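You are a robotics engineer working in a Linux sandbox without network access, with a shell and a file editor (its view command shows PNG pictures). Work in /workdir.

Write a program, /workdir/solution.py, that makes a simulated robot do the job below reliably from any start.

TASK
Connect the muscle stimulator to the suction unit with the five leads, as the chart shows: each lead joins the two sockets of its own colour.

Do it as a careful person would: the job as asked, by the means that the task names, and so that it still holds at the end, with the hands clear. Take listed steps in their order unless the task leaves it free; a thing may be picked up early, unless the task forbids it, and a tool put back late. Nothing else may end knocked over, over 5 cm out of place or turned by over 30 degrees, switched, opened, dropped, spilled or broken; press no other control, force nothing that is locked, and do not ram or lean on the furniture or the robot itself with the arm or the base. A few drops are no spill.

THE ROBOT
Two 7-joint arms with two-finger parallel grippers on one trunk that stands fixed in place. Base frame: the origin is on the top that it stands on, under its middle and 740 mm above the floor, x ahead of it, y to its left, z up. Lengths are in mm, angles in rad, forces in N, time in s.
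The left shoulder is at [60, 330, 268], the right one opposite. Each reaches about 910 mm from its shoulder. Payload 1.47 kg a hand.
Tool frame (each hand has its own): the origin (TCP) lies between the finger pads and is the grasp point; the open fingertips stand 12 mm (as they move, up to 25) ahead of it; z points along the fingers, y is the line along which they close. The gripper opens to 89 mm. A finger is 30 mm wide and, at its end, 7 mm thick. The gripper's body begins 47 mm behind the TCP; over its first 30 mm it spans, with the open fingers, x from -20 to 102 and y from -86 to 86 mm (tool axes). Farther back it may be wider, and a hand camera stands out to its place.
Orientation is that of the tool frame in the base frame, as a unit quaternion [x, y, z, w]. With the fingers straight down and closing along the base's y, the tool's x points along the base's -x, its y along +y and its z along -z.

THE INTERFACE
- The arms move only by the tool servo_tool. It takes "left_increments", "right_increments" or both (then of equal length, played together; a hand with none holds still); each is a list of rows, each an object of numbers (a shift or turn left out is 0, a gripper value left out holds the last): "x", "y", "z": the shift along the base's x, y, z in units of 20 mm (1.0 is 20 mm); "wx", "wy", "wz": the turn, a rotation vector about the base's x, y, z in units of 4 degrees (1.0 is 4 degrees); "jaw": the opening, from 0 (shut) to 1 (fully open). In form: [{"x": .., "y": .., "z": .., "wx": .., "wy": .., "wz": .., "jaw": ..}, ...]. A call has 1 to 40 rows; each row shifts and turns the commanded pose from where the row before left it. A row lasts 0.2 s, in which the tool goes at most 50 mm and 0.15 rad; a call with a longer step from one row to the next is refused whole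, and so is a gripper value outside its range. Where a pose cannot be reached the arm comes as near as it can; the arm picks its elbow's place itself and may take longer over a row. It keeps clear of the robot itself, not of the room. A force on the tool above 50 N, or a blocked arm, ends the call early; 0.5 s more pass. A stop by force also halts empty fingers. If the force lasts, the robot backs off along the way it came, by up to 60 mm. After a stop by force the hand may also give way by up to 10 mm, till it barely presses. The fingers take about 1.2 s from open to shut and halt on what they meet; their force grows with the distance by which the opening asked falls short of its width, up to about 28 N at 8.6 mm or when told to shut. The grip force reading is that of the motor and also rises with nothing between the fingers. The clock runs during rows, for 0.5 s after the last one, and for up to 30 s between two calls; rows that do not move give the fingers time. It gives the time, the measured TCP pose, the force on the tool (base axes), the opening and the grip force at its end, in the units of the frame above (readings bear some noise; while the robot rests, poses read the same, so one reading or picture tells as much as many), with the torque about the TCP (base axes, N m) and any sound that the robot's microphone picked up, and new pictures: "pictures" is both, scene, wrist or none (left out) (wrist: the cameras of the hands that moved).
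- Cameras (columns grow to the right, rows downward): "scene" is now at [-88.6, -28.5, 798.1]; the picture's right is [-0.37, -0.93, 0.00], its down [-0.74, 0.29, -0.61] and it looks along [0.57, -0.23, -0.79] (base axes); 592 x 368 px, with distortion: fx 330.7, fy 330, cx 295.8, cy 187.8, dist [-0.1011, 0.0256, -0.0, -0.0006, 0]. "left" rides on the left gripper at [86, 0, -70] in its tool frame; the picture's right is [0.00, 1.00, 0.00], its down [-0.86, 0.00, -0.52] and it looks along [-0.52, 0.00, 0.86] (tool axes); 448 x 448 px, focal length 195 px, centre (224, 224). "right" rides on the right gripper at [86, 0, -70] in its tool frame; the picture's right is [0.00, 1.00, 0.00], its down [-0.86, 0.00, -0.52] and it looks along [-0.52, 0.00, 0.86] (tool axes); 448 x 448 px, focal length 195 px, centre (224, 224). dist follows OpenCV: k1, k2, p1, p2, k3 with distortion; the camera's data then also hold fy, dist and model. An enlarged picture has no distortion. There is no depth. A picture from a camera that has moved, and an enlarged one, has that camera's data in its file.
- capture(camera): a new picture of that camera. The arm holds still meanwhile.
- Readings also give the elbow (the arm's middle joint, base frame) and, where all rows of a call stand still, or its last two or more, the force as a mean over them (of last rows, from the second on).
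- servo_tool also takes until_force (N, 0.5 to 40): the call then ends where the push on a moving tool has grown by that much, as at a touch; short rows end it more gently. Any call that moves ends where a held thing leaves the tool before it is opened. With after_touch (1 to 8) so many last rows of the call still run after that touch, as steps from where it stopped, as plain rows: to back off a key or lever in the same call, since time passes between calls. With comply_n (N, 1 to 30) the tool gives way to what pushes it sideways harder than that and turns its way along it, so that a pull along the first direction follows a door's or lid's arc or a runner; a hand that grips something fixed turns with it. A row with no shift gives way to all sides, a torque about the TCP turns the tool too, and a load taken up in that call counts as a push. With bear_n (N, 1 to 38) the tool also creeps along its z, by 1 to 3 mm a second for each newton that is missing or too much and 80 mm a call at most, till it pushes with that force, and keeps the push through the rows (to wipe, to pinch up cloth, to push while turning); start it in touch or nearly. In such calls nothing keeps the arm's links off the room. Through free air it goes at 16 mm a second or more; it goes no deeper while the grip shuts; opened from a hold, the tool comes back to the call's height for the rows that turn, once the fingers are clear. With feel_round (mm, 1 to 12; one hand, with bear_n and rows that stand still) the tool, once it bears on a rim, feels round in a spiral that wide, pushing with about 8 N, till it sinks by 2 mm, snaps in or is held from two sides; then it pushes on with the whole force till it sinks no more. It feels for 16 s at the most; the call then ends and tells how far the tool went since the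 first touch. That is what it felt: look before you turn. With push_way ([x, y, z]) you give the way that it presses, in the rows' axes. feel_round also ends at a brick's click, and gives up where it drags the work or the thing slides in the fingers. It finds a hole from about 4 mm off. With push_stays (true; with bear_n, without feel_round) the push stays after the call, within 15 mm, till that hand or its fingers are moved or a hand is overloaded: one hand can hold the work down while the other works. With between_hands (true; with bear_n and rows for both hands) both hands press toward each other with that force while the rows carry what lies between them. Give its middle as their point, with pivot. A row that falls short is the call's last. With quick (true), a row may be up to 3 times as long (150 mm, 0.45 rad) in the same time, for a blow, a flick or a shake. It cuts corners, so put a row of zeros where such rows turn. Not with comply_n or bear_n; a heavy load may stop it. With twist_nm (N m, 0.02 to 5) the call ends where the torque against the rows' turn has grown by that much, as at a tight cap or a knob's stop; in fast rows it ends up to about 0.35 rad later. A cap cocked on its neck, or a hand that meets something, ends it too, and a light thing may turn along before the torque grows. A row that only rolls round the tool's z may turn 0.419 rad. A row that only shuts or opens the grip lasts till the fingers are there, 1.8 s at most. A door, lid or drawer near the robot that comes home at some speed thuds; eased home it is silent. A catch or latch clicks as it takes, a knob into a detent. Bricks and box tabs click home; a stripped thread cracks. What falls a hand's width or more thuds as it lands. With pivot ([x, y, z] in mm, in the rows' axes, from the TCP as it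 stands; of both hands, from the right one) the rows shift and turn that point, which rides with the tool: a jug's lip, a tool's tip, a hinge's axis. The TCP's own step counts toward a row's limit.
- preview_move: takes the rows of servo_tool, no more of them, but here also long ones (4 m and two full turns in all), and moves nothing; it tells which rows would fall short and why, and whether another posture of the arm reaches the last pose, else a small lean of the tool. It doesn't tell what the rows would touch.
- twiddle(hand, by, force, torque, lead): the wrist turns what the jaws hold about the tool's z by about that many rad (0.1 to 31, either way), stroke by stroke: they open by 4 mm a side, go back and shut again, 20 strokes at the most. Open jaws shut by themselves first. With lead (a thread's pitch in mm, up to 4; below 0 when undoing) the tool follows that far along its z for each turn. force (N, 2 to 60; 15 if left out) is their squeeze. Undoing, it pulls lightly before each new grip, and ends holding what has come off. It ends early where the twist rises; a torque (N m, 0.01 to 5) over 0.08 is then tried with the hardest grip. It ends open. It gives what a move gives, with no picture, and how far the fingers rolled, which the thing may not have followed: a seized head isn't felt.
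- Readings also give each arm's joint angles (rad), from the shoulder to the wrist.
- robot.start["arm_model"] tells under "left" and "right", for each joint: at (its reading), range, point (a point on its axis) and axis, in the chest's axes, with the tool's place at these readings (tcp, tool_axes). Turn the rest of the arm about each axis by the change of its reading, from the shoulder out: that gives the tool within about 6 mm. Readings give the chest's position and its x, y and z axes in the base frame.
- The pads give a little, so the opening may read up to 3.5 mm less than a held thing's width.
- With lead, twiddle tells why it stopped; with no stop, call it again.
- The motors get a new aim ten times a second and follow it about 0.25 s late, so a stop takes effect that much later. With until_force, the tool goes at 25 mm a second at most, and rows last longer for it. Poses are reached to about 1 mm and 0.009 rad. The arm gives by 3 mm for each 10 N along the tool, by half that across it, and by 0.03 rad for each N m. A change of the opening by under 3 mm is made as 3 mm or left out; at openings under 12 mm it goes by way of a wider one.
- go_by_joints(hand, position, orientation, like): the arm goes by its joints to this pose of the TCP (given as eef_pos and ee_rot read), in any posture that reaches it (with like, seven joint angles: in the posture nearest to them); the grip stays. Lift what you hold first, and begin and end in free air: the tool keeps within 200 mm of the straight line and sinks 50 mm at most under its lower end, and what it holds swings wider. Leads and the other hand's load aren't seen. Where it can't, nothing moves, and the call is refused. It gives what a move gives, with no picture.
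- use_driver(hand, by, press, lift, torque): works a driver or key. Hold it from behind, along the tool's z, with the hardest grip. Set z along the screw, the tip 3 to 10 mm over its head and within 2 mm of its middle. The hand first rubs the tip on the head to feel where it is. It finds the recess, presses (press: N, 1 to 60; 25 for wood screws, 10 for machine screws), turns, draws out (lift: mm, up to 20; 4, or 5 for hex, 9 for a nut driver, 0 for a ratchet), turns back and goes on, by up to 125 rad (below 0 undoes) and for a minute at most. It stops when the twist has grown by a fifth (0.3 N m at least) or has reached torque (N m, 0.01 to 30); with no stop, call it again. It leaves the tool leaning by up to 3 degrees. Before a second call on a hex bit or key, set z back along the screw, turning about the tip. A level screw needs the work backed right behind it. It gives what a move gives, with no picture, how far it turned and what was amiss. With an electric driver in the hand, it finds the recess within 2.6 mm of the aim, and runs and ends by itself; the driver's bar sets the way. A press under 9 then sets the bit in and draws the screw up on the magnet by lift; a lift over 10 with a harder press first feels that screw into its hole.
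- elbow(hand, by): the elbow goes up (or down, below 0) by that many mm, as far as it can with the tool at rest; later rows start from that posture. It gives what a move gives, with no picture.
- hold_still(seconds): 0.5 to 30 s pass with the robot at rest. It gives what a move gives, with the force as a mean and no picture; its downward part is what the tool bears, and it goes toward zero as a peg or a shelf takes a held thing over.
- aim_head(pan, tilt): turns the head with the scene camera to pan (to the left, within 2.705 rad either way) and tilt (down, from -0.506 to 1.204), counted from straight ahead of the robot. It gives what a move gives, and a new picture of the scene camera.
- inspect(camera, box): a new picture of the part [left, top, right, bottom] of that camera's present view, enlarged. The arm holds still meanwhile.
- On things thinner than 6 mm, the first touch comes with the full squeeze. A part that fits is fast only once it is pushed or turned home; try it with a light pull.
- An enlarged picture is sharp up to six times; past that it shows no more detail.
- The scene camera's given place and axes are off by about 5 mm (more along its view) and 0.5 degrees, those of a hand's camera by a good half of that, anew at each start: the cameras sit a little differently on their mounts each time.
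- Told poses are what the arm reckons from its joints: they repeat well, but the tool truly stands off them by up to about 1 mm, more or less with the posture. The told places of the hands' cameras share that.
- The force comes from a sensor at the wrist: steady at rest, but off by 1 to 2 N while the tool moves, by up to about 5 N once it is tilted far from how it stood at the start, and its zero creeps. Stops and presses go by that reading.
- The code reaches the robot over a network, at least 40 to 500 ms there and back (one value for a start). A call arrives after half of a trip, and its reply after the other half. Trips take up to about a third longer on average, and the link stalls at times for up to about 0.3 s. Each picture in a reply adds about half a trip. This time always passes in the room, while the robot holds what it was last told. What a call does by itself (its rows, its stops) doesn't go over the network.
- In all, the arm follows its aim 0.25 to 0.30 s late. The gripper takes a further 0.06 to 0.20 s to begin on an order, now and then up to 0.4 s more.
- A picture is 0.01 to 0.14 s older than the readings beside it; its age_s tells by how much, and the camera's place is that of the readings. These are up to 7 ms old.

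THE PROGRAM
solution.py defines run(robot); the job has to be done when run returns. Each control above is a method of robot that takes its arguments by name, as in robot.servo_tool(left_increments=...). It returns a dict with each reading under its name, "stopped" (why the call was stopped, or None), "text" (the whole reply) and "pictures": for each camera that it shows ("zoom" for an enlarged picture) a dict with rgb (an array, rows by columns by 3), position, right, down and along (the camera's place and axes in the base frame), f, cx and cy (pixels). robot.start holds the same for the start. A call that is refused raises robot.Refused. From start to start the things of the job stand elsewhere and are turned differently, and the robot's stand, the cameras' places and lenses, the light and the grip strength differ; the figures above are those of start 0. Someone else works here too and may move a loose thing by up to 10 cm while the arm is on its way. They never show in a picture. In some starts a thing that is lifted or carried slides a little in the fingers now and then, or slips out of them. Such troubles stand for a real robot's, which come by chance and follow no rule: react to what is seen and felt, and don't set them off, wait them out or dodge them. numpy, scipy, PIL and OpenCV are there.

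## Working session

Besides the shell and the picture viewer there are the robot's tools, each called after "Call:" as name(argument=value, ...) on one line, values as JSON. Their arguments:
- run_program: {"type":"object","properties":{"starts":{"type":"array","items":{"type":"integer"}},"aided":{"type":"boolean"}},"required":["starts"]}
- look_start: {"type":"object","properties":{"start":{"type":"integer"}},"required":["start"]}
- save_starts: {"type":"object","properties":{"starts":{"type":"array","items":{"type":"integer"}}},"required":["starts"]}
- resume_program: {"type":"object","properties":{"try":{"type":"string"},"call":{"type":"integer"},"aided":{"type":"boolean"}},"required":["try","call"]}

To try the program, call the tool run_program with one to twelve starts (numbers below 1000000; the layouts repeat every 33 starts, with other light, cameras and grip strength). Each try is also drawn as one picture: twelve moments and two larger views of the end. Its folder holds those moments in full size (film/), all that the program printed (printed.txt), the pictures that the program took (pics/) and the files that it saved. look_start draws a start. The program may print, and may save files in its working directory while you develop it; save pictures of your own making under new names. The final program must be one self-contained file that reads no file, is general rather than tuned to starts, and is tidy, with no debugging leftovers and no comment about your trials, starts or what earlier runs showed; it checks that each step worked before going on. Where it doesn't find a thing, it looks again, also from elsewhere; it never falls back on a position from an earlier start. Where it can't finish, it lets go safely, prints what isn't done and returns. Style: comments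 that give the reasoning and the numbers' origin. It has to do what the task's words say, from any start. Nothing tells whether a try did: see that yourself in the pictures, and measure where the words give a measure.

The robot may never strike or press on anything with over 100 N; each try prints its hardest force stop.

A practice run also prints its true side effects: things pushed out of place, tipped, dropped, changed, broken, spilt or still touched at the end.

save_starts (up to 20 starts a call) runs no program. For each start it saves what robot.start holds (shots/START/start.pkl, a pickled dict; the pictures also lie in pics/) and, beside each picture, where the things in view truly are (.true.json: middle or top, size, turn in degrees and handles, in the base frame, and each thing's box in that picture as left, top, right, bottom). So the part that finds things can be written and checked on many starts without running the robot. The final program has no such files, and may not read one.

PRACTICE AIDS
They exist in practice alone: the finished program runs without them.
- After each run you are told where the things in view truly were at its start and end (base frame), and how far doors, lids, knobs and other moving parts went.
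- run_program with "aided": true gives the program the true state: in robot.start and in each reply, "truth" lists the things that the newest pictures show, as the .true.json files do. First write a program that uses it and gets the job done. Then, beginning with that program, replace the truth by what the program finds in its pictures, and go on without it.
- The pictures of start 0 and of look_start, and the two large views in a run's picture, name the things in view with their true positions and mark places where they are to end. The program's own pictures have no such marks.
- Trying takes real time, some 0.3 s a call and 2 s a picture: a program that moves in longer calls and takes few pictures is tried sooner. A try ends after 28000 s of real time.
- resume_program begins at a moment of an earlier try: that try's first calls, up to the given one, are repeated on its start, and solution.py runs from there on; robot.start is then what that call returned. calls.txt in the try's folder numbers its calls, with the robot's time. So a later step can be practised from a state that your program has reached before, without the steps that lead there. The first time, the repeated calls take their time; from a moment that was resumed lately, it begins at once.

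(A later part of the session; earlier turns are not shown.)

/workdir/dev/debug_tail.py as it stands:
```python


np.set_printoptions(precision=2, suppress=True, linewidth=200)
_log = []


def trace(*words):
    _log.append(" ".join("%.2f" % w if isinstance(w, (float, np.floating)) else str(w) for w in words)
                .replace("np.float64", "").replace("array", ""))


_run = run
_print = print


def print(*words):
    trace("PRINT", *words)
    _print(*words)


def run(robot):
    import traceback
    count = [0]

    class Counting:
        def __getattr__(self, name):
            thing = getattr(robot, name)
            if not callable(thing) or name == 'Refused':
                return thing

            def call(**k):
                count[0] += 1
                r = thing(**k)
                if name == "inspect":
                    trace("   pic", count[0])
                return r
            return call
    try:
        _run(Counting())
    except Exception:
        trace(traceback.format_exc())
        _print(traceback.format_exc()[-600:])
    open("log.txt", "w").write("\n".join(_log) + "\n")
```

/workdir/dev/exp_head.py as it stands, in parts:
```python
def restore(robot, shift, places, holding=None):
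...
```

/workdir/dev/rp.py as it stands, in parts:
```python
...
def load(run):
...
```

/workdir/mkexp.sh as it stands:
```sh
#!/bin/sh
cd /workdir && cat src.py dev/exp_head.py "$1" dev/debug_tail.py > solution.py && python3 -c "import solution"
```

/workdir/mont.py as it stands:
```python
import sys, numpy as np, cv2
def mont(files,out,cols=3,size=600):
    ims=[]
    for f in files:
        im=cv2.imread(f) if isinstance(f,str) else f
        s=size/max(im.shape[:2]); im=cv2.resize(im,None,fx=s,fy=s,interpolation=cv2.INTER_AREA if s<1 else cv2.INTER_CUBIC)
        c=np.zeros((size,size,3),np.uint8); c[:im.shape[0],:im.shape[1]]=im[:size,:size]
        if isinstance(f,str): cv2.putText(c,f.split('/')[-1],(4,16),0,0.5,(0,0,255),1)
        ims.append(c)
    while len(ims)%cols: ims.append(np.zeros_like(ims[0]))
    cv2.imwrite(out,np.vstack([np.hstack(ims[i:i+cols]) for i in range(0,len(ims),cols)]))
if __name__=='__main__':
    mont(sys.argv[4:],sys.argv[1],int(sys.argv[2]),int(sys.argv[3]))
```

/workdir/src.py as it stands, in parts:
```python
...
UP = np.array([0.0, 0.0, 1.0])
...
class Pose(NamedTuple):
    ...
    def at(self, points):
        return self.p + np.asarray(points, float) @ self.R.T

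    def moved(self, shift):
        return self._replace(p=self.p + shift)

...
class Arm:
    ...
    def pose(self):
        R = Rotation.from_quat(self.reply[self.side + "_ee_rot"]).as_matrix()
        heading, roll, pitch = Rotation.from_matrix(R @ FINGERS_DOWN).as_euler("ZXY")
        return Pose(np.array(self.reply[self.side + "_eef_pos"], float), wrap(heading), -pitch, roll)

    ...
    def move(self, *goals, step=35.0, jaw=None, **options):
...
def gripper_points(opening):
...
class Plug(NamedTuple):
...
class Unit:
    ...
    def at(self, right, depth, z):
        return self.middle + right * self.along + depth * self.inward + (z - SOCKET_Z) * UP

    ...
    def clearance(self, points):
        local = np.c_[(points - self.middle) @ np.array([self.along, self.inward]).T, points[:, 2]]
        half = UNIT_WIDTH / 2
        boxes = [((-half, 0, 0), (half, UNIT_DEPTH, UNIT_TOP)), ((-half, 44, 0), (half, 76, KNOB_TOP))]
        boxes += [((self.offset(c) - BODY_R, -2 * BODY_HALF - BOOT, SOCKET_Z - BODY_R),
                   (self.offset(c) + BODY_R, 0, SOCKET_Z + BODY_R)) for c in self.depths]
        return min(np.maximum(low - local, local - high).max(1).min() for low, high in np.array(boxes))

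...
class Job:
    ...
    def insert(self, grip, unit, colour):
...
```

```bash
cd /workdir; cat > dev/brief.sh <<'EOF'
#!/bin/sh
grep -v -e '  pic' -e '^depths' -e '^panel' -e 'force on the tool changed' -e 'as much as' -e 'the force on the too' runs/$1/log.txt | sed -e 's/Plug(centre=//g; s/heading=//g; s/score=//g; s/\(\.[0-9][0-9]\)[0-9]*/\1/g; s/  */ /g' | cut -c1-${2:-150}
EOF
chmod +x dev/brief.sh; dev/brief.sh 017_start0 | head -130; python3 dev/rp.py 017_start0 4 400 panel
```

```text
swing left [ 0.31 -0.44 -0.16 1.96 -0.07 1.61 -2.19]
swing right [-0.47 -0.05 0.05 1.6 0.23 1.72 1.08]
rough [ 336.66 -191.93 0.13] [0, 1, 3, 2, 4]
calibrate [-2.83 0.89 3.15] 0.99
unit [ 339.17 -190.3 0.13] [0, 1, 3, 2, 4] 0.73
rough [ 594.72 -157.81 0.13] [1, 0, 2, 3, 4]
unit [ 597.02 -155.33 0.13] [1, 0, 2, 3, 4] 0.74
== 0 black 14.40
hold [345.96 -91.91 118.49] [ 7.63 0. -20. ]
held [-8.8 11. 30.6] [ 1.34 -0.89 1.21] [ 0.75 0.14 0.2 2.33 0.38 0.39 -2.4 ]
plug ([ 253.61, -297.13, 17. ]), (3.27), (0.87)) near [([ 253.91, -297.22, 17. ]), (3.27), (0.88))]
grasp [187.42 10. 0. ]
down [ 0.37 -0.45 -0.11] [-0.3 0.1 -0.1] [ 0.14 -0.35 0.03 3.01 0.02 0.66 0.02]
shut 14.10 28.10 [ 0. -0.2 -0.1]
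in hand [-0.17 -0.38 0.14] 4.09 0.83
socket [ 0.18 -0.89] 0.77
seat [97.65 10.13 0. ]
heard snap
push 20 True 8.84 [-0.04 0.02 0.31 2.54 0.3 0.58 1.46]
== 0 green 52.70
plug ([ 246.24, -236.55, 17. ]), (3.28), (0.72)) near [([ 246.62, -236.43, 17. ]), (3.28), (0.84))]
grasp [188.08 15. -20. ]
down [ 0.24 0.2 -1.03] [0.4 0.1 1. ] [ 0.48 -0.3 -0.38 2.96 0.34 0.76 -0.34]
shut 14.10 27.80 [-0.4 -0.1 2.9]
aside [ 8.34 -62.58 0. ]
plug ([ 254.95, -299.02, 17. ]), (3.28), (0.84)) near [([ 254.47, -300.71, 17. ]), (3.33), (0.85))]
grasp [191.31 10. 0. ]
down [0.93 0.73 0.29] [-1.2 2.1 3.2] [ 0.27 -0.36 -0.13 3.01 -0.09 0.66 0.03]
shut 14.10 27.60 [ 1.2 -1. 2.9]
in hand [-0.01 -0.11 0.17] 3.63 0.64
socket [ 0.29 -1.72] 0.97
seat [97.59 9.69 0. ]
heard snap
push 20 True 9.44 [ 0.12 -0.11 0.17 2.69 0.35 0.56 1.45]
== 0 blue 92.30
plug ([ 263.38, -359.92, 17. ]), (3.29), (0.81)) near [([ 263.49, -359.77, 17. ]), (3.29), (0.85))]
grasp [188.58 10. 0. ]
down [ 0.32 -0.41 -0.11] [0.1 0.3 0. ] [ 0.24 -0.34 -0.4 2.98 -0.3 0.67 -0.03]
shut 14.10 28.00 [ 0. 0.6 -0.1]
in hand [-0.02 -0.63 0.1 ] 2.20 0.63
socket [ 0.19 -1.18] 0.97
seat [97.56 9.9 0. ]
heard snap
push 20 True 9.35 [ 0.25 -0.26 0.06 2.84 0.36 0.55 1.44]
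== 0 yellow 116.50
plug ([ 251.12, -269.22, 17. ]), (3.28), (0.71)) near [([ 251.74, -268.46, 17. ]), (3.28), (0.85))]
grasp [188.1 10. -2. ]
down [-0.45 0. -0.51] [-0.2 0.4 0. ] [ 0.49 -0.35 -0.28 3. -0.08 0.65 0.16]
shut 14.10 28.10 [0.2 0.4 0. ]
in hand [-0.01 -0.45 0.11] 1.89 0.63
socket [ 0.41 -1.49] 0.97
seat [97.61 9.77 0. ]
heard snap
push 20 True 9.77 [ 0.3 -0.43 0.04 2.98 0.33 0.58 1.51]
== 1 yellow 140.20
hold [605.82 -58.67 118.49] [ 7.7 0. -20. ]
held [-15.4 10.7 31.5] [ 1.08 -0.03 1.21] [ 0.54 0.64 0.02 1.54 0.4 0.77 -2.72]
plug ([ 688.06, -210.78, 17. ]), (0.25), (0.72)) near [([ 687.3 , -211.11, 17. ]), (0.25), (0.85))]
grasp [14.54 0. 0. ]
down [ 2.59 -1.76 2.6 ] [0.1 0.2 0.1] [ 0.36 0.79 -0.23 1.48 0.22 0.9 2.95]
shut 14.10 27.80 [ 0.1 0.3 -0.4]
in hand [-0.16 -0.5 -0.53] 5.61 0.70
socket [ 0.73 -1.28] 0.96
seat [97.68 0.37 0. ]
heard snap
push 20 True 9.02 [ 0.28 0.26 0.03 2.22 -0.02 0.66 1.76]
== 1 red 179.20
plug ([ 713.45, -269.25, 17. ]), (0.12), (0.78)) near [([ 713.57, -269.79, 17. ]), (0.12), (0.85))]
grasp [7.11 0. 0. ]
off 1.47 [ 0.29 0.83 -0.28 1.36 0.24 0.99 2.98]
off 1.08 [ 0.29 0.83 -0.28 1.37 0.25 0.98 2.97]
down [ 0.88 -0.4 -0.2 ] [-0.5 0.3 3. ] [ 0.29 0.87 -0.28 1.36 0.26 0.95 2.98]
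shut 13.60 28.10 [-0.1 -0.6 2.9]
in hand [ 0.18 -0.41 0.33] 6.04 0.74
socket [ 0.36 -1.82] 0.92
seat [97.58 0.24 0. ]
off 1.36 [ 0.22 0.39 0.04 2.03 -0.02 0.73 1.71]
push 20 False 7.06 [ 0.23 0.38 0.05 2.04 -0.02 0.71 1.74]
heard snap
push 30 True 13.32 [ 0.27 0.39 0.03 2.02 -0.04 0.73 1.8 ]
== 1 green 213.80
plug ([ 675.91, -186.21, 17. ]), (0.78), (0.72)) near [([ 675.69, -186.61, 17. ]), (0.77), (0.82))]
grasp [44.6 25. 0. ]
down [ 0.33 -0.73 -0.61] [-2. -1. 5.7] [0.12 0.59 0.08 1.92 0.67 0.32 1.95]
shut 13.60 28.30 [0.6 0.3 1.3]
PRINT Trying again: the right arm was stopped on its way.
== 1 green 237.30
hold [607.81 -60.2 118.49] [ 7.59 0. -20. ]
held [-15. 10.8 32.5] [ 1.29 -0.5 1.21] [ 0.53 0.65 0.03 1.52 0.38 0.78 -2.71]
plug ([ 679.39, -188.26, 17. ]), (0.97), (0.72)) near [([ 679.3 , -189.28, 17. ]), (0.96), (0.84))]
grasp [55.45 10. 0. ]
down [ 1.01 0.12 -0.31] [-1.4 -0.8 7.3] [ 0.24 0.69 -0.07 1.67 0.27 0.67 2.17]
shut 13.60 27.90 [0.7 0.5 0.9]
in hand [ 0.51 -0.53 0.49] 1.85 0.65
socket [ 0.45 -2.04] 0.98
seat [97.63 9.9 0. ]
off 1.35 [0.13 0.5 0.06 1.86 0.2 0.79 1.49]
off 1.02 [0.13 0.5 0.07 1.86 0.2 0.79 1.48]
heard snap
push 20 True 10.11 [0.16 0.5 0.06 1.85 0.19 0.79 1.52]
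== 1 blue 275.70
plug ([ 705.73, -303.08, 17. ]), (0.12), (0.81)) near [([ 704.91, -304.04, 17. ]), (0.12), (0.85))]
grasp [7.26 0. 0. ]
down [ 0.23 -0.03 -0. ] [0.2 0.6 0.8] [ 0.24 0.82 -0.28 1.44 0.25 0.92 2.91]
shut 14.10 28.60 [0.7 0.3 0.1]
in hand [-0.4 -0.04 -0.42] 5.80 0.72
socket [ 0.07 -1.51] 0.94
seat [97.49 -0. 0. ]
off 1.13 [ 0.24 0.65 -0.01 1.6 0. 0.9 1.68]
off 1.00 [ 0.24 0.64 -0. 1.63 0.01 0.87 1.68]
heard snap
push 20 True 8.92 [ 0.27 0.64 -0.01 1.62 -0. 0.88 1.71]
== 1 black 306.20
plug ([ 692.89, -241.48, 17. ]), (0.37), (0.88)) near [([ 692.12, -241.63, 17. ]), (0.37), (0.88))]
grasp [21.51 0. 0. ]
down [0.33 0.01 0.1 ] [0.8 0.5 0.6] [ 0.31 0.79 -0.23 1.48 0.21 0.9 2.78]
shut 14.10 27.50 [0.6 2.3 1.4]
in hand [-0.39 0.09 0.87] 3.80 0.86
socket [-0.75 -1.01] 0.69
seat [97.42 -0.13 0. ]
heard snap
push 20 True 10.08 [ 0.25 0.81 0.01 1.33 -0.03 1.02 1.73]
== 0 red 331.90
hold [351.93 -96.06 118.49] [ 7.55 0. -20. ]
held [-9.9 11.9 32.5] [ 0.67 -0.34 1.31] [ 0.68 0.15 0.27 2.31 0.36 0.39 -2.39]
plug ([ 271.38, -332.59, 17. ]), (3.26), (0.79)) near [([ 271.98, -332.25, 17. ]), (3.26), (0.84))]
grasp [187.28 10. 0. ]
down [ 0.9 0.41 -0.31] [ 0.6 0.7 -0.1] [ 0.44 -0.32 -0.5 2.95 -0.29 0.67 0.09]
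shut 14.10 27.80 [0.2 0.8 0.1]
in hand [0.43 0.21 0.47] 0.99 0.64
```

View /workdir/v/a.png

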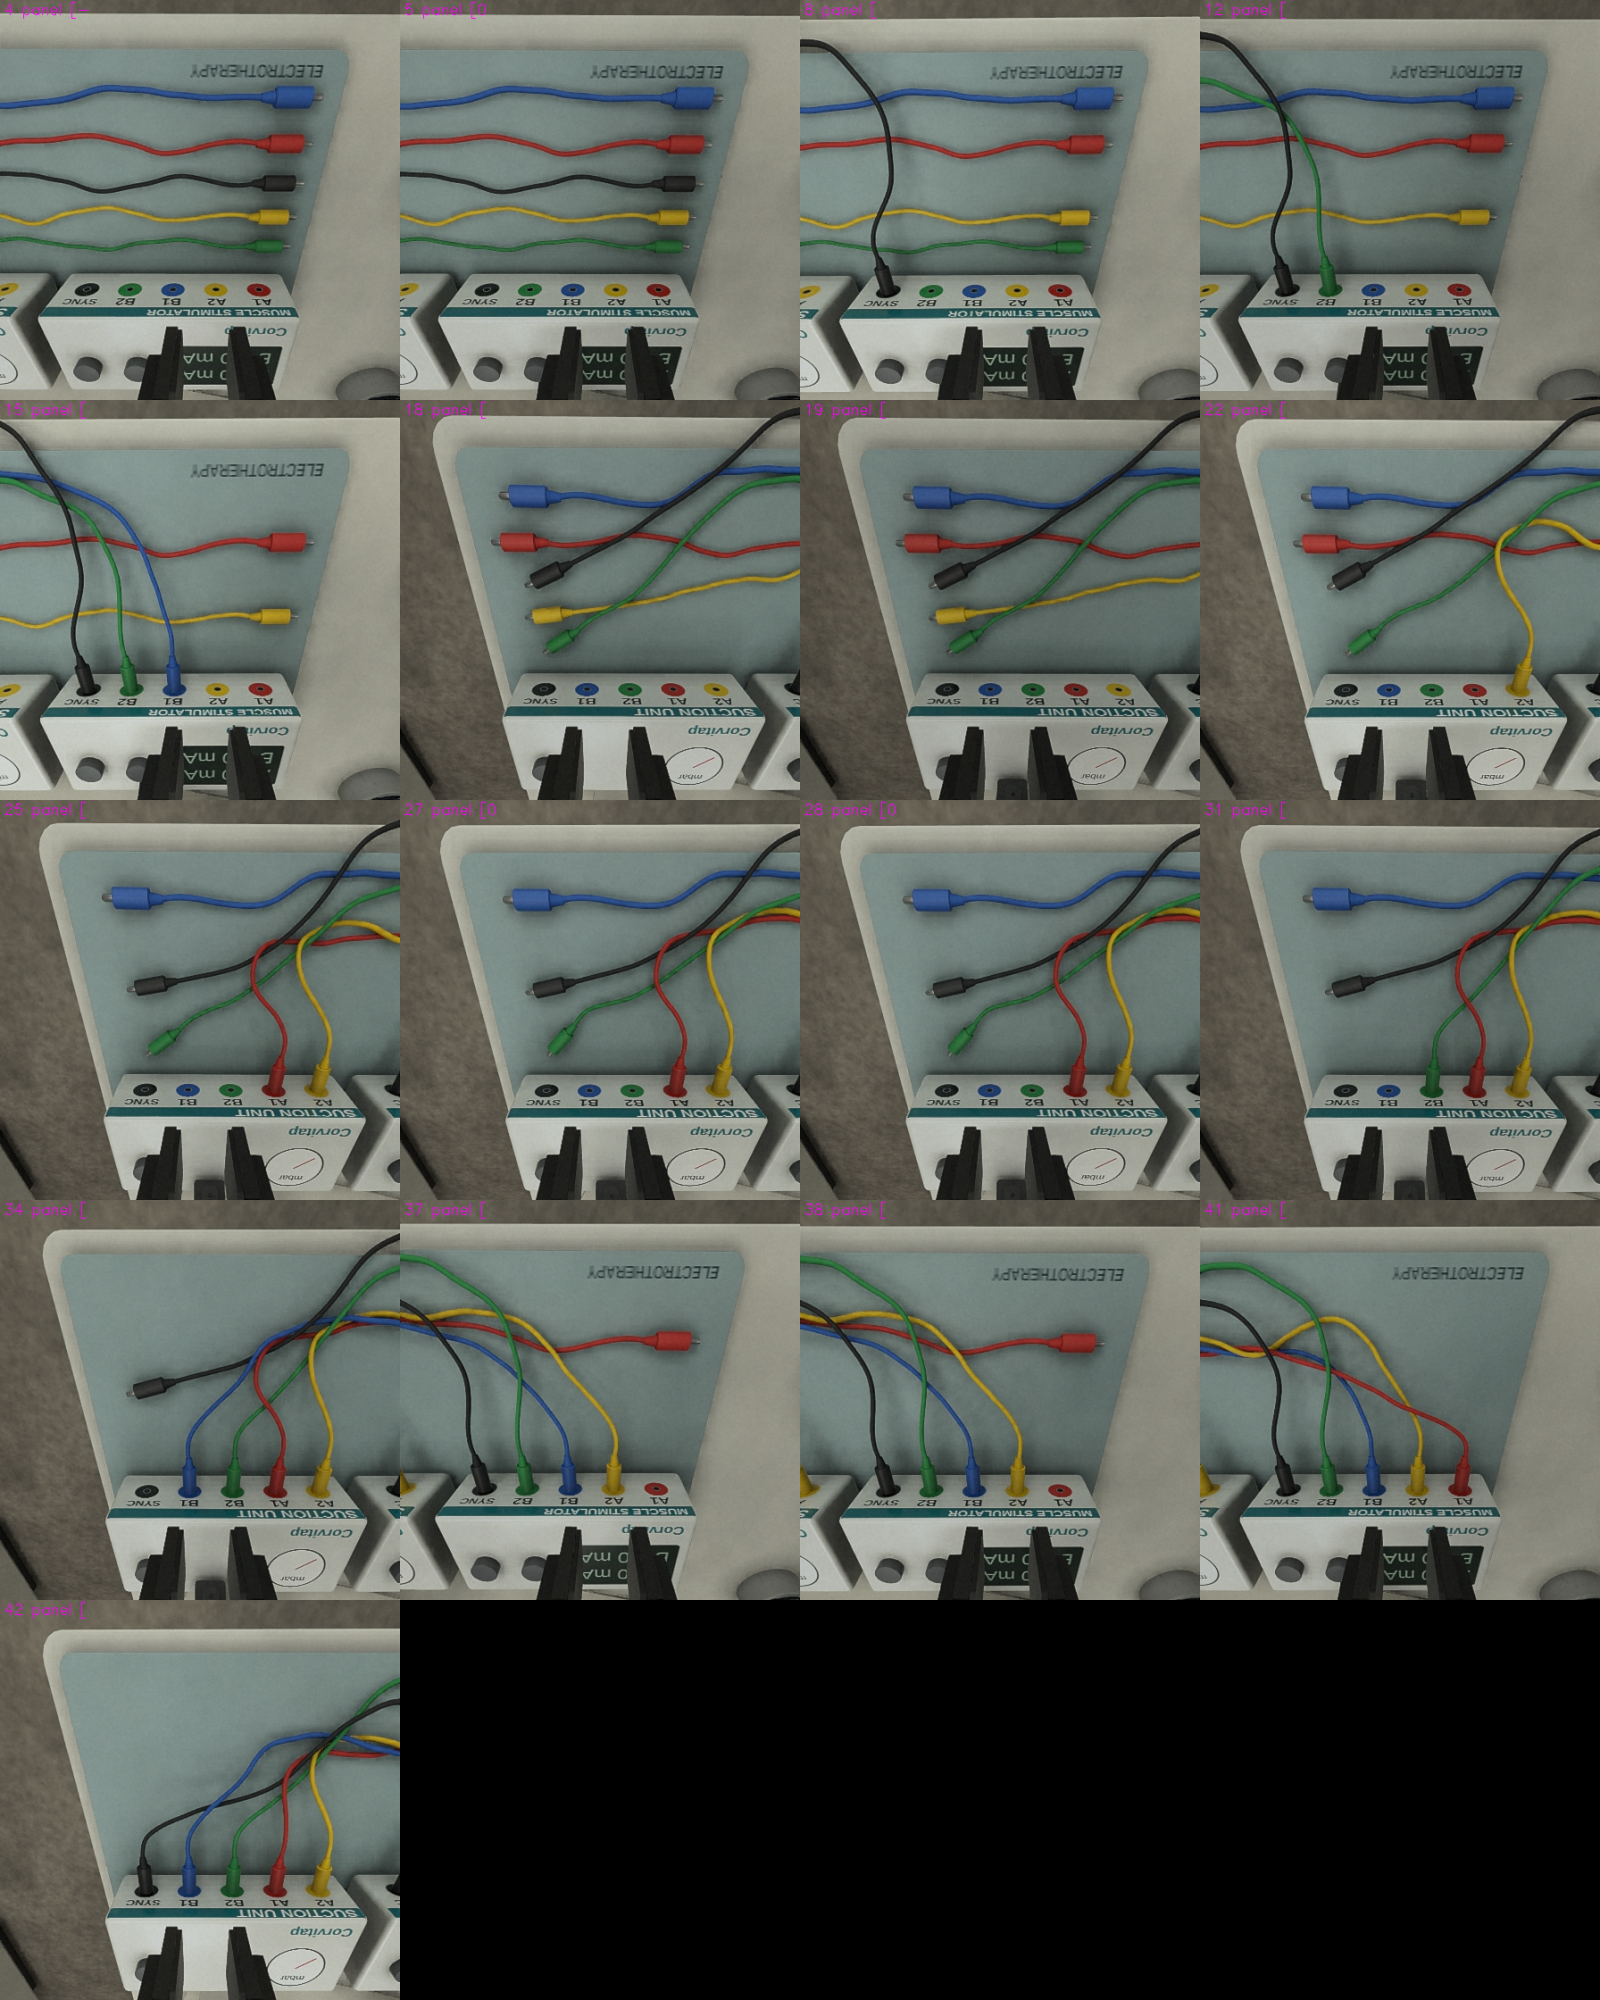

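```bash
cd /workdir; grep -n -A12 '== 1 green 213' runs/017_start0/log.txt | cut -c1-200 | tail -6; grep -n -B3 -A1 'stopped on its' runs/017_start0/log.txt | cut -c1-200; echo; dev/brief.sh 017_start29 | grep -v -e '^socket' -e '^heard' -e '^shut' | sed -n '30,85p'; python3 - <<'EOF'
import sys; sys.path.insert(0,'dev')
from rp import *
p,_,_=load('017_start29'); print([(q['n'],q['label'][:6]) for q in p][18:50])
EOF
```

```text
143-down [ 0.33 -0.73 -0.61] [-2.  -1.   5.7] [0.12 0.59 0.08 1.92 0.67 0.32 1.95]
144-shut 13.60 28.30 [0.6 0.3 1.3]
145-stopped right stopped in row 1 (right hand): the force on the tool passed  [0.7 0.6 0.9]
146-PRINT Trying again: the right arm was stopped on its way.
147-== 1 green 237.30
148-   pic 130
143-down [ 0.33 -0.73 -0.61] [-2.  -1.   5.7] [0.12 0.59 0.08 1.92 0.67 0.32 1.95]
144-shut 13.60 28.30 [0.6 0.3 1.3]
145-stopped right stopped in row 1 (right hand): the force on the tool passed  [0.7 0.6 0.9]
146:PRINT Trying again: the right arm was stopped on its way.
147-== 1 green 237.30

grasp [217.53 0. 0. ]
down [ 0.61 -1.41 5.9 ] [ 0. 0. -0.2] [-0.04 0.16 -0.31 2.48 0.09 0.5 -1.09]
PRINT Trying again: the fingers met something on the way down.
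== 0 green 114.30
plug ([ 433.76, -479.85, 17. ]), (3.80), (0.75)) near [([ 434.69, -480.31, 17. ]), (3.81), (0.84))]
grasp [218.31 0. 0. ]
down [0.01 0.18 5.7 ] [0.1 0.2 0.3] [-0.06 0.16 -0.29 2.48 0.11 0.5 -1.12]
PRINT Trying again: the fingers met something on the way down.
== 0 blue 131.10
plug ([ 467. , -526.56, 17. ]), (3.77), (0.82)) near [([ 468.31, -526.97, 17. ]), (3.76), (0.85))]
grasp [215.98 0. 0. ]
down [ 0.83 -0.55 0.3 ] [-1. 0.2 3.6] [-0.2 0.31 -0.23 2.29 0.14 0.56 -1.17]
in hand [-0.35 0.29 -0.36] 2.88 0.68
seat [124.99 -0.22 0. ]
off 0.88 [ 0.22 0.12 -0.31 2.43 0.07 0.6 0.82]
push 20 True 8.04 [ 0.24 0.09 -0.3 2.46 0.04 0.59 0.87]
== 0 yellow 161.80
plug ([ 415.66, -452.1 , 17. ]), (3.78), (0.70)) near [([ 415.99, -452.51, 17. ]), (3.79), (0.85))]
grasp [217.62 0. 0. ]
off 1.00 [ 0.22 0.06 -0.53 2.57 0.06 0.52 -1.02]
down [0.46 0.24 0.1 ] [ 0.1 -0.2 -0.1] [ 0.21 0.12 -0.51 2.58 0.13 0.47 -1.07]
in hand [-0.15 -0.16 -0.15] 4.78 0.71
seat [124.98 -0.11 0. ]
push 20 True 8.57 [ 0.29 -0.01 -0.43 2.58 -0.01 0.56 0.83]
== 1 yellow 190.30
hold [ 631.82 -101.19 118.49] [ 35.11 0. -20. ]
held [-14.1 11.2 31.9] [ 2.88 -2.51 0.11] [ 0.43 0.76 0.26 1.42 -0.07 0.64 -1.9 ]
plug ([ 777.95, -196. , 17. ]), (0.60), (0.65)) near [([ 778.41, -196.08, 17. ]), (0.59), (0.84))]
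grasp [34.12 10. 2. ]
off 1.52 [ 0.38 1.03 -0.41 1.06 0.55 1. 2.45]
down [ 0.65 -0.06 10.39] [-0.1 0. 0.5] [ 0.37 1.04 -0.41 1.06 0.55 0.98 2.44]
PRINT Trying again: the fingers met something on the way down.
== 1 yellow 222.40
plug ([ 778.4 , -196.11, 17. ]), (0.61), (0.64)) near [([ 778.87, -196.9 , 17. ]), (0.59), (0.83))]
grasp [33.87 10. 0. ]
down [ 0.54 0.01 11.29] [-0.2 0.2 1.4] [ 0.38 1.03 -0.39 1.09 0.51 0.95 2.47]
PRINT Trying again: the fingers met something on the way down.
== 1 yellow 238.90
plug ([ 778.91, -196.94, 17. ]), (0.59), (0.63)) near [([ 779.61, -196.95, 17. ]), (0.58), (0.84))]
grasp [33.34 10. 2. ]
off 1.33 [ 0.35 1.03 -0.36 1.06 0.5 0.99 2.48]
down [ 0.94 0.4 10.39] [ 0.3 -0.2 1.4] [ 0.35 1.04 -0.36 1.06 0.5 0.97 2.48]
PRINT Trying again: the fingers met something on the way down.
== 1 red 258.60
plug ([ 825.77, -239.94, 17. ]), (0.58), (0.77)) near [([ 826.06, -239.9 , 17. ]), (0.58), (0.84))]
grasp [33.37 20. 0. ]
down [ 0.63 -0.53 0.01] [-0.6 -0.8 2.5] [ 0.23 1.09 -0.29 1.04 0.59 0.78 2.32]
in hand [0.39 0.15 0.05] -1.53 0.64
seat [124.94 19.97 0. ]
push 20 False 4.59 [ 0.06 0.73 -0.02 1.44 0.31 1.16 0.87]
push 30 False 14.02 [ 0.09 0.67 -0.03 1.53 0.31 1.08 0.91]
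== 1 red 297.90
behind 13.50
pressed False 28.59
== 1 green 321.60
off 19.42 [ 0.21 0.72 -0.09 1.07 0.13 1.28 1.05]
[(18, 'in han'), (19, 'panel '), (20, 'plug P'), (21, 'in han'), (22, 'panel '), (23, 'panel '), (24, 'plug P'), (25, 'panel '), (26, 'plug P'), (27, 'panel '), (28, 'plug P'), (29, 'panel '), (30, 'plug P'), (31, 'in han'), (32, 'panel '), (33, 'panel '), (34, 'plug P'), (35, 'panel '), (36, 'plug P'), (37, 'panel '), (38, 'plug P'), (39, 'panel '), (40, 'plug P'), (41, 'in han'), (42, 'panel '), (43, 'plug P'), (44, 'in han'), (45, 'panel '), (46, 'panel '), (47, 'panel '), (48, 'plug P'), (49, 'in han')]
```

```bash
cd /workdir; dev/brief.sh 017_start29 | grep -v -e '^socket' -e '^heard' -e '^shut' | sed -n '10,30p;86,112p'; dev/brief.sh 017_start14 | grep -e '^==' -e PRINT -e '^push' -e '^in hand' -e '^down' -e '^off' -e '^grasp'| cut -c1-100 ; python3 dev/rp.py 017_start29 4 400 10 11 13 23 24 26 30 31 32 33 34 36
```

```text
== 0 black 24.10
hold [ 418.25 -248.12 118.49] [ 34.79 0. -20. ]
held [-6.6 15.3 31.4] [ 3.05 -4.38 0.21] [ 0.77 0.64 0.3 1.63 -0.35 0.55 -1.29]
plug ([ 430.3 , -473.67, 17. ]), (3.75), (0.81)) near [([ 430.88, -474.19, 17. ]), (3.74), (0.86))]
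grasp [214.71 0. 0. ]
down [ 0.08 -0.31 0.2 ] [-0.7 0.4 3.8] [-0.25 0.16 -0.1 2.5 0.03 0.49 -0.99]
in hand [-0.46 0.3 0.08] 4.77 0.89
seat [124.79 0.08 0. ]
push 20 True 8.48 [ 0.07 0.28 -0.02 2.2 0.01 0.66 1.02]
== 0 green 66.60
plug ([ 395.64, -423.64, 17. ]), (3.76), (0.71)) near [([ 395.79, -423.85, 17. ]), (3.75), (0.83))]
grasp [214.88 0. -20. ]
down [ 0.11 -0.48 -0.76] [0.7 0.4 2.1] [-0.07 0.2 -0.33 2.4 0.32 0.88 -1.25]
aside [ 37.46 -53.81 0. ]
plug ([ 433.25, -477.67, 17. ]), (3.75), (0.83)) near [([ 434.25, -479.85, 17. ]), (3.79), (0.84))]
grasp [217.3 0. 0. ]
down [ 0.58 -0.79 5.9 ] [ 0. -0.2 -0.1] [-0.03 0.16 -0.33 2.48 0.1 0.5 -1.09]
PRINT Trying again: the fingers met something on the way down.
== 0 green 97.40
plug ([ 433.82, -479.39, 17. ]), (3.79), (0.75)) near [([ 434.33, -480.15, 17. ]), (3.79), (0.84))]
grasp [217.53 0. 0. ]
plug ([ 777.36, -183.06, 17. ]), (0.65), (0.62)) near [([ 777.73, -182.84, 17. ]), (0.64), (0.79))]
grasp [36.91 15. 10. ]
down [ 0.97 -1. 12.83] [ 0.7 -0.1 0.5] [ 0.22 1.02 -0.19 1.06 0.53 0.99 2.37]
PRINT Trying again: the fingers met something on the way down.
== 1 green 338.10
plug ([ 777.63, -183.32, 17. ]), (0.65), (0.64)) near [([ 778.16, -182.72, 17. ]), (0.65), (0.79))]
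grasp [37.59 15. 10. ]
off 1.42 [ 0.22 1.01 -0.19 1.05 0.52 1. 2.38]
off 1.24 [ 0.21 1.02 -0.18 1.04 0.53 1.01 2.37]
down [ 0.91 -0.13 13.23] [ 0.8 -0.1 1.2] [ 0.22 1.03 -0.19 1.04 0.52 1. 2.37]
PRINT Trying again: the fingers met something on the way down.
== 1 green 358.90
plug ([ 778.06, -183.47, 17. ]), (0.66), (0.65)) near [([ 778.16, -183.05, 17. ]), (0.66), (0.79))]
grasp [38.01 15. 10. ]
down [ 0.53 -0.64 12.93] [ 0.5 -0.1 0.4] [ 0.21 1.03 -0.18 1.04 0.52 1. 2.37]
PRINT Trying again: the fingers met something on the way down.
== 1 blue 377.20
plug ([ 835.53, -273.56, 17. ]), (0.59), (0.82)) near [([ 835.61, -273.72, 17. ]), (0.59), (0.85))]
grasp [34.19 25. 0. ]
down [-0.19 -0.9 -0.01] [ 0.6 -0.7 1.9] [ 0.12 1.06 -0.18 1.1 0.61 0.69 2.19]
in hand [0.61 0.06 0.11] -1.28 0.52
seat [123.07 24.89 -15. ]
push 20 True 8.08 [-0.04 0.86 0.15 1.3 0.43 1.01 0.77]
== 1 black 410.80
plug ([ 795.48, -223.82, 17. ]), (0.69), (0.83)) near [([ 795.29, -223.72, 17. ]), (0.69), (0.87))]
grasp [39.74 15. 0. ]
off 1.74 [ 0.23 0.98 -0.21 1.13 0.42 0.86 2.33]
== 0 black 21.40
grasp [170.1 25. 0. ]
down [-0.01 0.47 -0.31] [ 0.2 -0.2 -0.1] [ 0.24 -0.39 -0.37 3.02 -0.12 0.93 0.19]
in hand [-0.07 0.22 -0.61] 3.90 0.53
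push 20 True 5.36 [ 0.18 -0.18 -0.27 2.77 0.68 0.63 1.07]
== 0 green 66.40
grasp [171.17 30. -22. ]
down [-0.53 0.02 1.65] [ 0.3 -0.2 -0.5] [ 0.7 -0.43 -0.97 2.99 -0.01 0.95 -0.06]
grasp [173.39 25. 0. ]
off 1.51 [ 0.48 -0.54 -0.64 2.99 -0.31 1.07 0.3 ]
down [-0.22 0.54 -0.11] [-0.4 -0.8 3.1] [ 0.51 -0.43 -0.67 3. -0.29 0.96 0.28]
in hand [ 0.19 -0.02 -0.15] -1.97 0.43
push 20 True 6.76 [ 0.47 -0.41 -0.62 2.95 0.4 0.55 1.28]
== 0 blue 117.60
grasp [171.86 25. 0. ]
down [-1.13 -1.48 -0.41] [ 0.2 -0.4 -0.3] [ 0.48 -0.57 -1.01 2.98 -0.64 1.08 0.28]
in hand [ 0.45 0.47 -0.03] -0.38 0.52
push 20 True 6.32 [ 0.56 -0.5 -0.78 2.96 0.13 0.72 1.54]
== 0 yellow 147.20
grasp [171.33 25. -2. ]
down [ 0.53 -0.16 -0.2 ] [ 0.5 -0.2 0.2] [ 0.92 -0.59 -1.09 2.98 -0.49 1. 0.55]
in hand [0.65 1.14 0.14] -2.90 0.47
push 20 True 4.78 [ 0.52 -0.63 -0.84 3.02 -0.03 0.84 1.66]
== 1 yellow 177.80
grasp [-3.45 0. 0. ]
down [ 0.39 0.1 10.4 ] [0.4 0. 0.1] [ 0.66 0.74 -0.85 1.84 0.71 0.9 2.67]
PRINT Trying again: the fingers met something on the way down.
== 1 yellow 210.20
grasp [-2.98 0. 0. ]
down [ 0.91 -0.94 2.4 ] [ 0.4 0. -0.2] [ 0.64 0.75 -0.82 1.84 0.71 0.87 2.67]
in hand [-0.04 0.16 -0.54] 4.78 0.70
off 0.82 [ 0.75 0.08 -0.7 2.49 0.09 0.59 1.71]
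push 20 True 8.03 [ 0.75 0.09 -0.68 2.47 0.1 0.6 1.72]
== 1 red 243.90
grasp [-9.02 0. 0. ]
down [ 1.16 -0.06 0.1 ] [ 1. -0.8 2.2] [ 0.47 0.79 -0.78 1.75 0.69 0.9 2.68]
in hand [-0.24 -0.25 -0.22] 4.83 0.70
off 0.81 [ 0.64 0.24 -0.62 2.31 0.23 0.65 1.59]
off 0.81 [ 0.64 0.23 -0.62 2.33 0.23 0.64 1.58]
off 1.61 [ 0.64 0.24 -0.62 2.32 0.23 0.65 1.59]
push 20 True 8.07 [ 0.66 0.24 -0.61 2.31 0.21 0.65 1.63]
== 1 green 277.50
grasp [30.05 25. 0. ]
down [-0.56 -0.5 -0.21] [ 0.6 0.2 -0.4] [ 0.43 0.47 -0.48 2.16 1.24 0.43 1.52]
in hand [ 0.34 -0.33 0.29] -2.19 0.48
off 0.84 [ 0.29 0.37 -0.48 2.12 0.82 0.89 0.96]
push 20 True 6.80 [ 0.32 0.36 -0.48 2.13 0.81 0.85 1.02]
== 1 blue 308.20
grasp [-10.1 0. 0. ]
down [ 0.44 -0.42 0.2 ] [-0.8 0.2 1.1] [ 0.36 0.7 -0.69 1.82 0.59 0.83 2.7 ]
in hand [ 0.1 0.6 -0.31] 4.23 0.70
push 20 True 8.38 [ 0.4 0.47 -0.42 1.94 0.26 0.79 1.57]
== 1 black 339.40
grasp [4.24 0. 0. ]
down [ 0.38 0.64 -0.2 ] [ 0.1 0.1 -0.2] [ 0.36 0.6 -0.54 1.91 0.43 0.75 2.65]
in hand [-0.18 0.08 0.45] 3.68 0.86
push 20 False 4.47 [ 0.25 0.58 -0.31 1.75 0.21 0.85 1.58]
push 30 True 11.64 [ 0.28 0.59 -0.32 1.73 0.2 0.86 1.63]
== 0 red 376.50
grasp [168.47 25. 0. ]
down [ 0.92 -0.91 -0.11] [ 0.1 0. -0.6] [ 0.76 -0.65 -1.2 2.93 -0.68 1.11 0.49]
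in hand [ 0.33 -0.36 0.48] -2.29 0.49
push 20 True 5.24 [ 0.54 -0.6 -0.88 3. -0.01 0.98 1.7 ]
PRINT All ten plugs are home.
```

View /workdir/v/a.png

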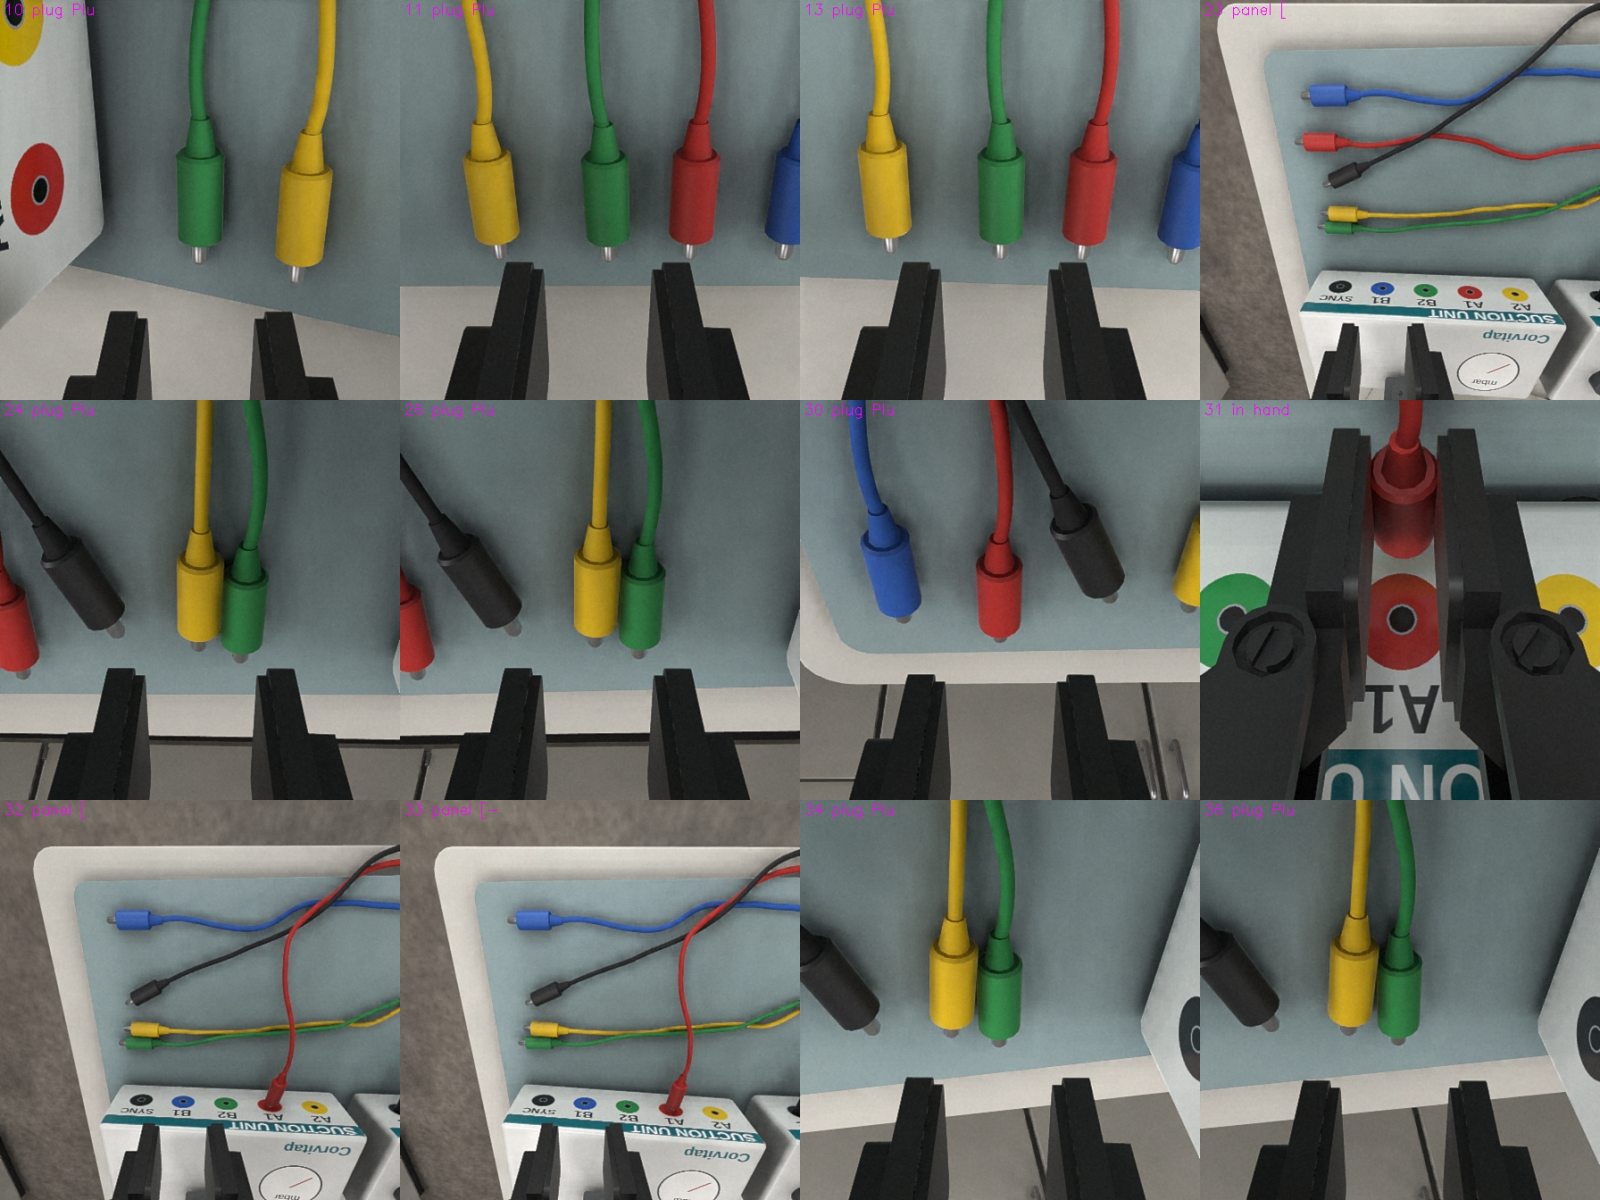

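```bash
cd /workdir; grep -v '  pic' runs/017_start29/log.txt | grep -A22 '== 1 red 258' | tail -15 | cut -c1-140; grep -h '^depths' runs/017_start14/log.txt | tail -2;  grep -h '^depths' runs/017_start0/log.txt | tail -2; grep -h '^depths' runs/017_start29/log.txt | tail -2; grep -A4 '== 1 green 237' runs/017_start0/log.txt | cut -c1-100; awk '$2>212 && $2<240' runs/017_start0/calls.txt; grep '^panel' runs/017_start0/log.txt | tr '\n' ' '
cat > dev/e3.py <<'EOF'


def run(robot):
    job = restore(robot, [-2.83, 0.89, 3.15], [[339.3, -190.6, 0.1325], [600.4, -158.3, 0.1325]], 1)
    arm = job.right
    start = arm.pose
    print(start, job.units[1].clearance(start.at(gripper_points(14))))
    robot.inspect(camera="scene", box=[200, 80, 320, 200])
    robot.inspect(camera="left", box=[0, 0, 448, 448])
    for k in range(1, 8):
        arm.move(start.moved(6 * k * UP), step=3, until_force=12)
        print(k, arm.pose.p - start.p, np.degrees(np.array(arm.pose[1:]) - start[1:]), arm.force, np.array(arm.reply["right_joint angles"]), (arm.reply["stopped"] or "")[:60])
    robot.inspect(camera="scene", box=[200, 80, 320, 200])
EOF
./mkexp.sh dev/e3.py
```

```text
socket [-0.24 -0.45] 0.98
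seat [124.94  19.97   0.  ]
stopped right stopped in row 22 (right hand): the force on the tool change [ 1.1 -0.1 -1.4]
push 20 False 4.59 [ 0.06  0.73 -0.02  1.44  0.31  1.16  0.87]
stopped right stopped in row 30 (right hand): the force on the tool change [ 1.  -0.9 -1.3]
push 30 False 14.02 [ 0.09  0.67 -0.03  1.53  0.31  1.08  0.91]
== 1 red 297.90
panel [ 0.18 -0.33 -0.  ] 0.69
depths [ 5.99  0.02 11.78  0.34  8.85  0.03  9.18  0.03  6.89  0.07]
behind 13.50
pressed False 28.59
== 1 green 321.60
off 19.42 [ 0.21  0.72 -0.09  1.07  0.13  1.28  1.05]
panel [-3.93  0.42 -0.03] 0.69
depths [6.14 0.03 7.02 0.58 8.82 0.03 5.7  0.03 9.35 0.07]
depths [9.01 0.64 8.18 0.63 8.34 0.66 9.23 0.62 9.52 0.8 ]
depths [8.53 0.62 9.05 0.63 9.02 0.59 8.32 0.64 9.87 0.76]
depths [9.33 0.65 7.83 0.64 9.19 0.67 9.18 0.66 9.71 0.83]
depths [8.57 0.66 9.19 0.65 8.92 0.66 9.57 0.66 9.52 0.79]
depths [8.74 0.63 8.16 0.63 8.24 0.67 8.7  0.63 9.64 0.81]
depths [5.84 0.03 8.97 0.66 5.57 0.03 8.24 0.66 9.2  0.76]
== 1 green 237.30
   pic 130
panel [0.36 0.03 0.  ] 0.69
depths [8.66 0.68 9.11 0.66 7.83 0.03 8.12 0.03 5.52 0.04]
hold [607.81 -60.2  118.49] [  7.59   0.   -20.  ]
114 212.6 s servo_tool
115 213.8 s servo_tool
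116 215.4 s servo_tool
117 215.4 s inspect
118 218.9 s servo_tool
119 219.0 s inspect
120 220.4 s servo_tool
121 223.0 s servo_tool
122 224.4 s servo_tool
123 225.0 s servo_tool
124 230.0 s servo_tool
125 233.4 s servo_tool
126 234.8 s servo_tool
127 236.1 s servo_tool
128 237.3 s servo_tool
panel [-0.21  0.04  0.  ] 0.73 panel [0.19 0.29 0.  ] 0.73 panel [ 0.78 -0.88 -0.  ] 0.72 panel [ 0.76 -1.12 -0.  ] 0.69 panel [ 0.2  -0.65  0.  ] 0.68 panel [ 1.92 -1.69  0.  ] 0.74 panel [ 0.14 -0.19 -0.  ] 0.72 panel [ 0.67 -0.55 -0.  ] 0.71 panel [ 0.64 -0.8  -0.  ] 0.68 panel [0.36 0.03 0.  ] 0.69 panel [0.03 0.08 0.  ] 0.69 panel [ 0.81 -0.82 -0.  ] 0.66 panel [ 0.93 -0.68 -0.  ] 0.65 panel [ 3.9  -1.79 -0.  ] 0.65 panel [ 0.21  0.08 -0.  ] 0.66 panel [ 0.62 -0.82  0.  ] 0.64 panel [ 0.65 -0.64 -0.  ] 0.65 
```

```bash
cd /workdir; grep -v '  pic' runs/017_start29/log.txt | grep -B3 -A6 '^behind' | tail -10 | cut -c1-140; grep -h '^push' runs/017_start*/log.txt | cut -c1-22 | tr '\n' ';'; python3 - <<'EOF'
import sys; sys.path.insert(0,'dev')
from rp import *
p,_,_=load('017_start29')
ims=[cv2.cvtColor(p[k]['rgb'][250:400,230:380],cv2.COLOR_RGB2BGR) for k in (32,33,45)]
q,_,_=load('017_start14')
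ims+=[cv2.cvtColor(x['rgb'],cv2.COLOR_RGB2BGR) for x in q if x['label'].startswith('in hand')][2:3]
mont(ims,'v/a.png',4,400)
EOF
```

```text
== 1 black 672.00
panel [ 0.35 -0.32  0.  ] 0.69
depths [5.79 0.03 9.15 0.66 8.69 0.03 8.25 0.66 6.25 0.82]
behind 8.30
heard snap
stopped right stopped in row 40 (right hand): the force on the tool change [ 0.  -0.3  0.7]
pressed True 10.59
panel [ 2.48 -1.77 -0.01] 0.64
depths [8.83 0.64 8.08 0.65 8.36 0.68 8.66 0.64 9.79 0.81]
panel [0.8  2.3  0.02] 0.69
push 20 True 8.84 [-0.;push 20 True 9.44 [ 0.;push 20 True 9.35 [ 0.;push 20 True 9.77 [ 0.;push 20 True 9.02 [ 0.;push 20 False 7.06 [ 0;push 30 True 13.32 [ 0;push 20 True 10.11 [0.;push 20 True 8.92 [ 0.;push 20 True 10.08 [ 0;push 20 True 9.76 [ 0.;push 20 True 5.36 [ 0.;push 20 True 6.76 [ 0.;push 20 True 6.32 [ 0.;push 20 True 4.78 [ 0.;push 20 True 8.03 [ 0.;push 20 True 8.07 [ 0.;push 20 True 6.80 [ 0.;push 20 True 8.38 [ 0.;push 20 False 4.47 [ 0;push 30 True 11.64 [ 0;push 20 True 5.24 [ 0.;push 20 True 8.48 [ 0.;push 20 True 8.04 [ 0.;push 20 True 8.57 [ 0.;push 20 False 4.59 [ 0;push 30 False 14.02 [ ;push 20 True 8.08 [-0.;push 20 False 5.19 [0.;push 30 False 15.72 [0;push 20 True 9.23 [ 0.;push 20 True 6.73 [ 0.;
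```

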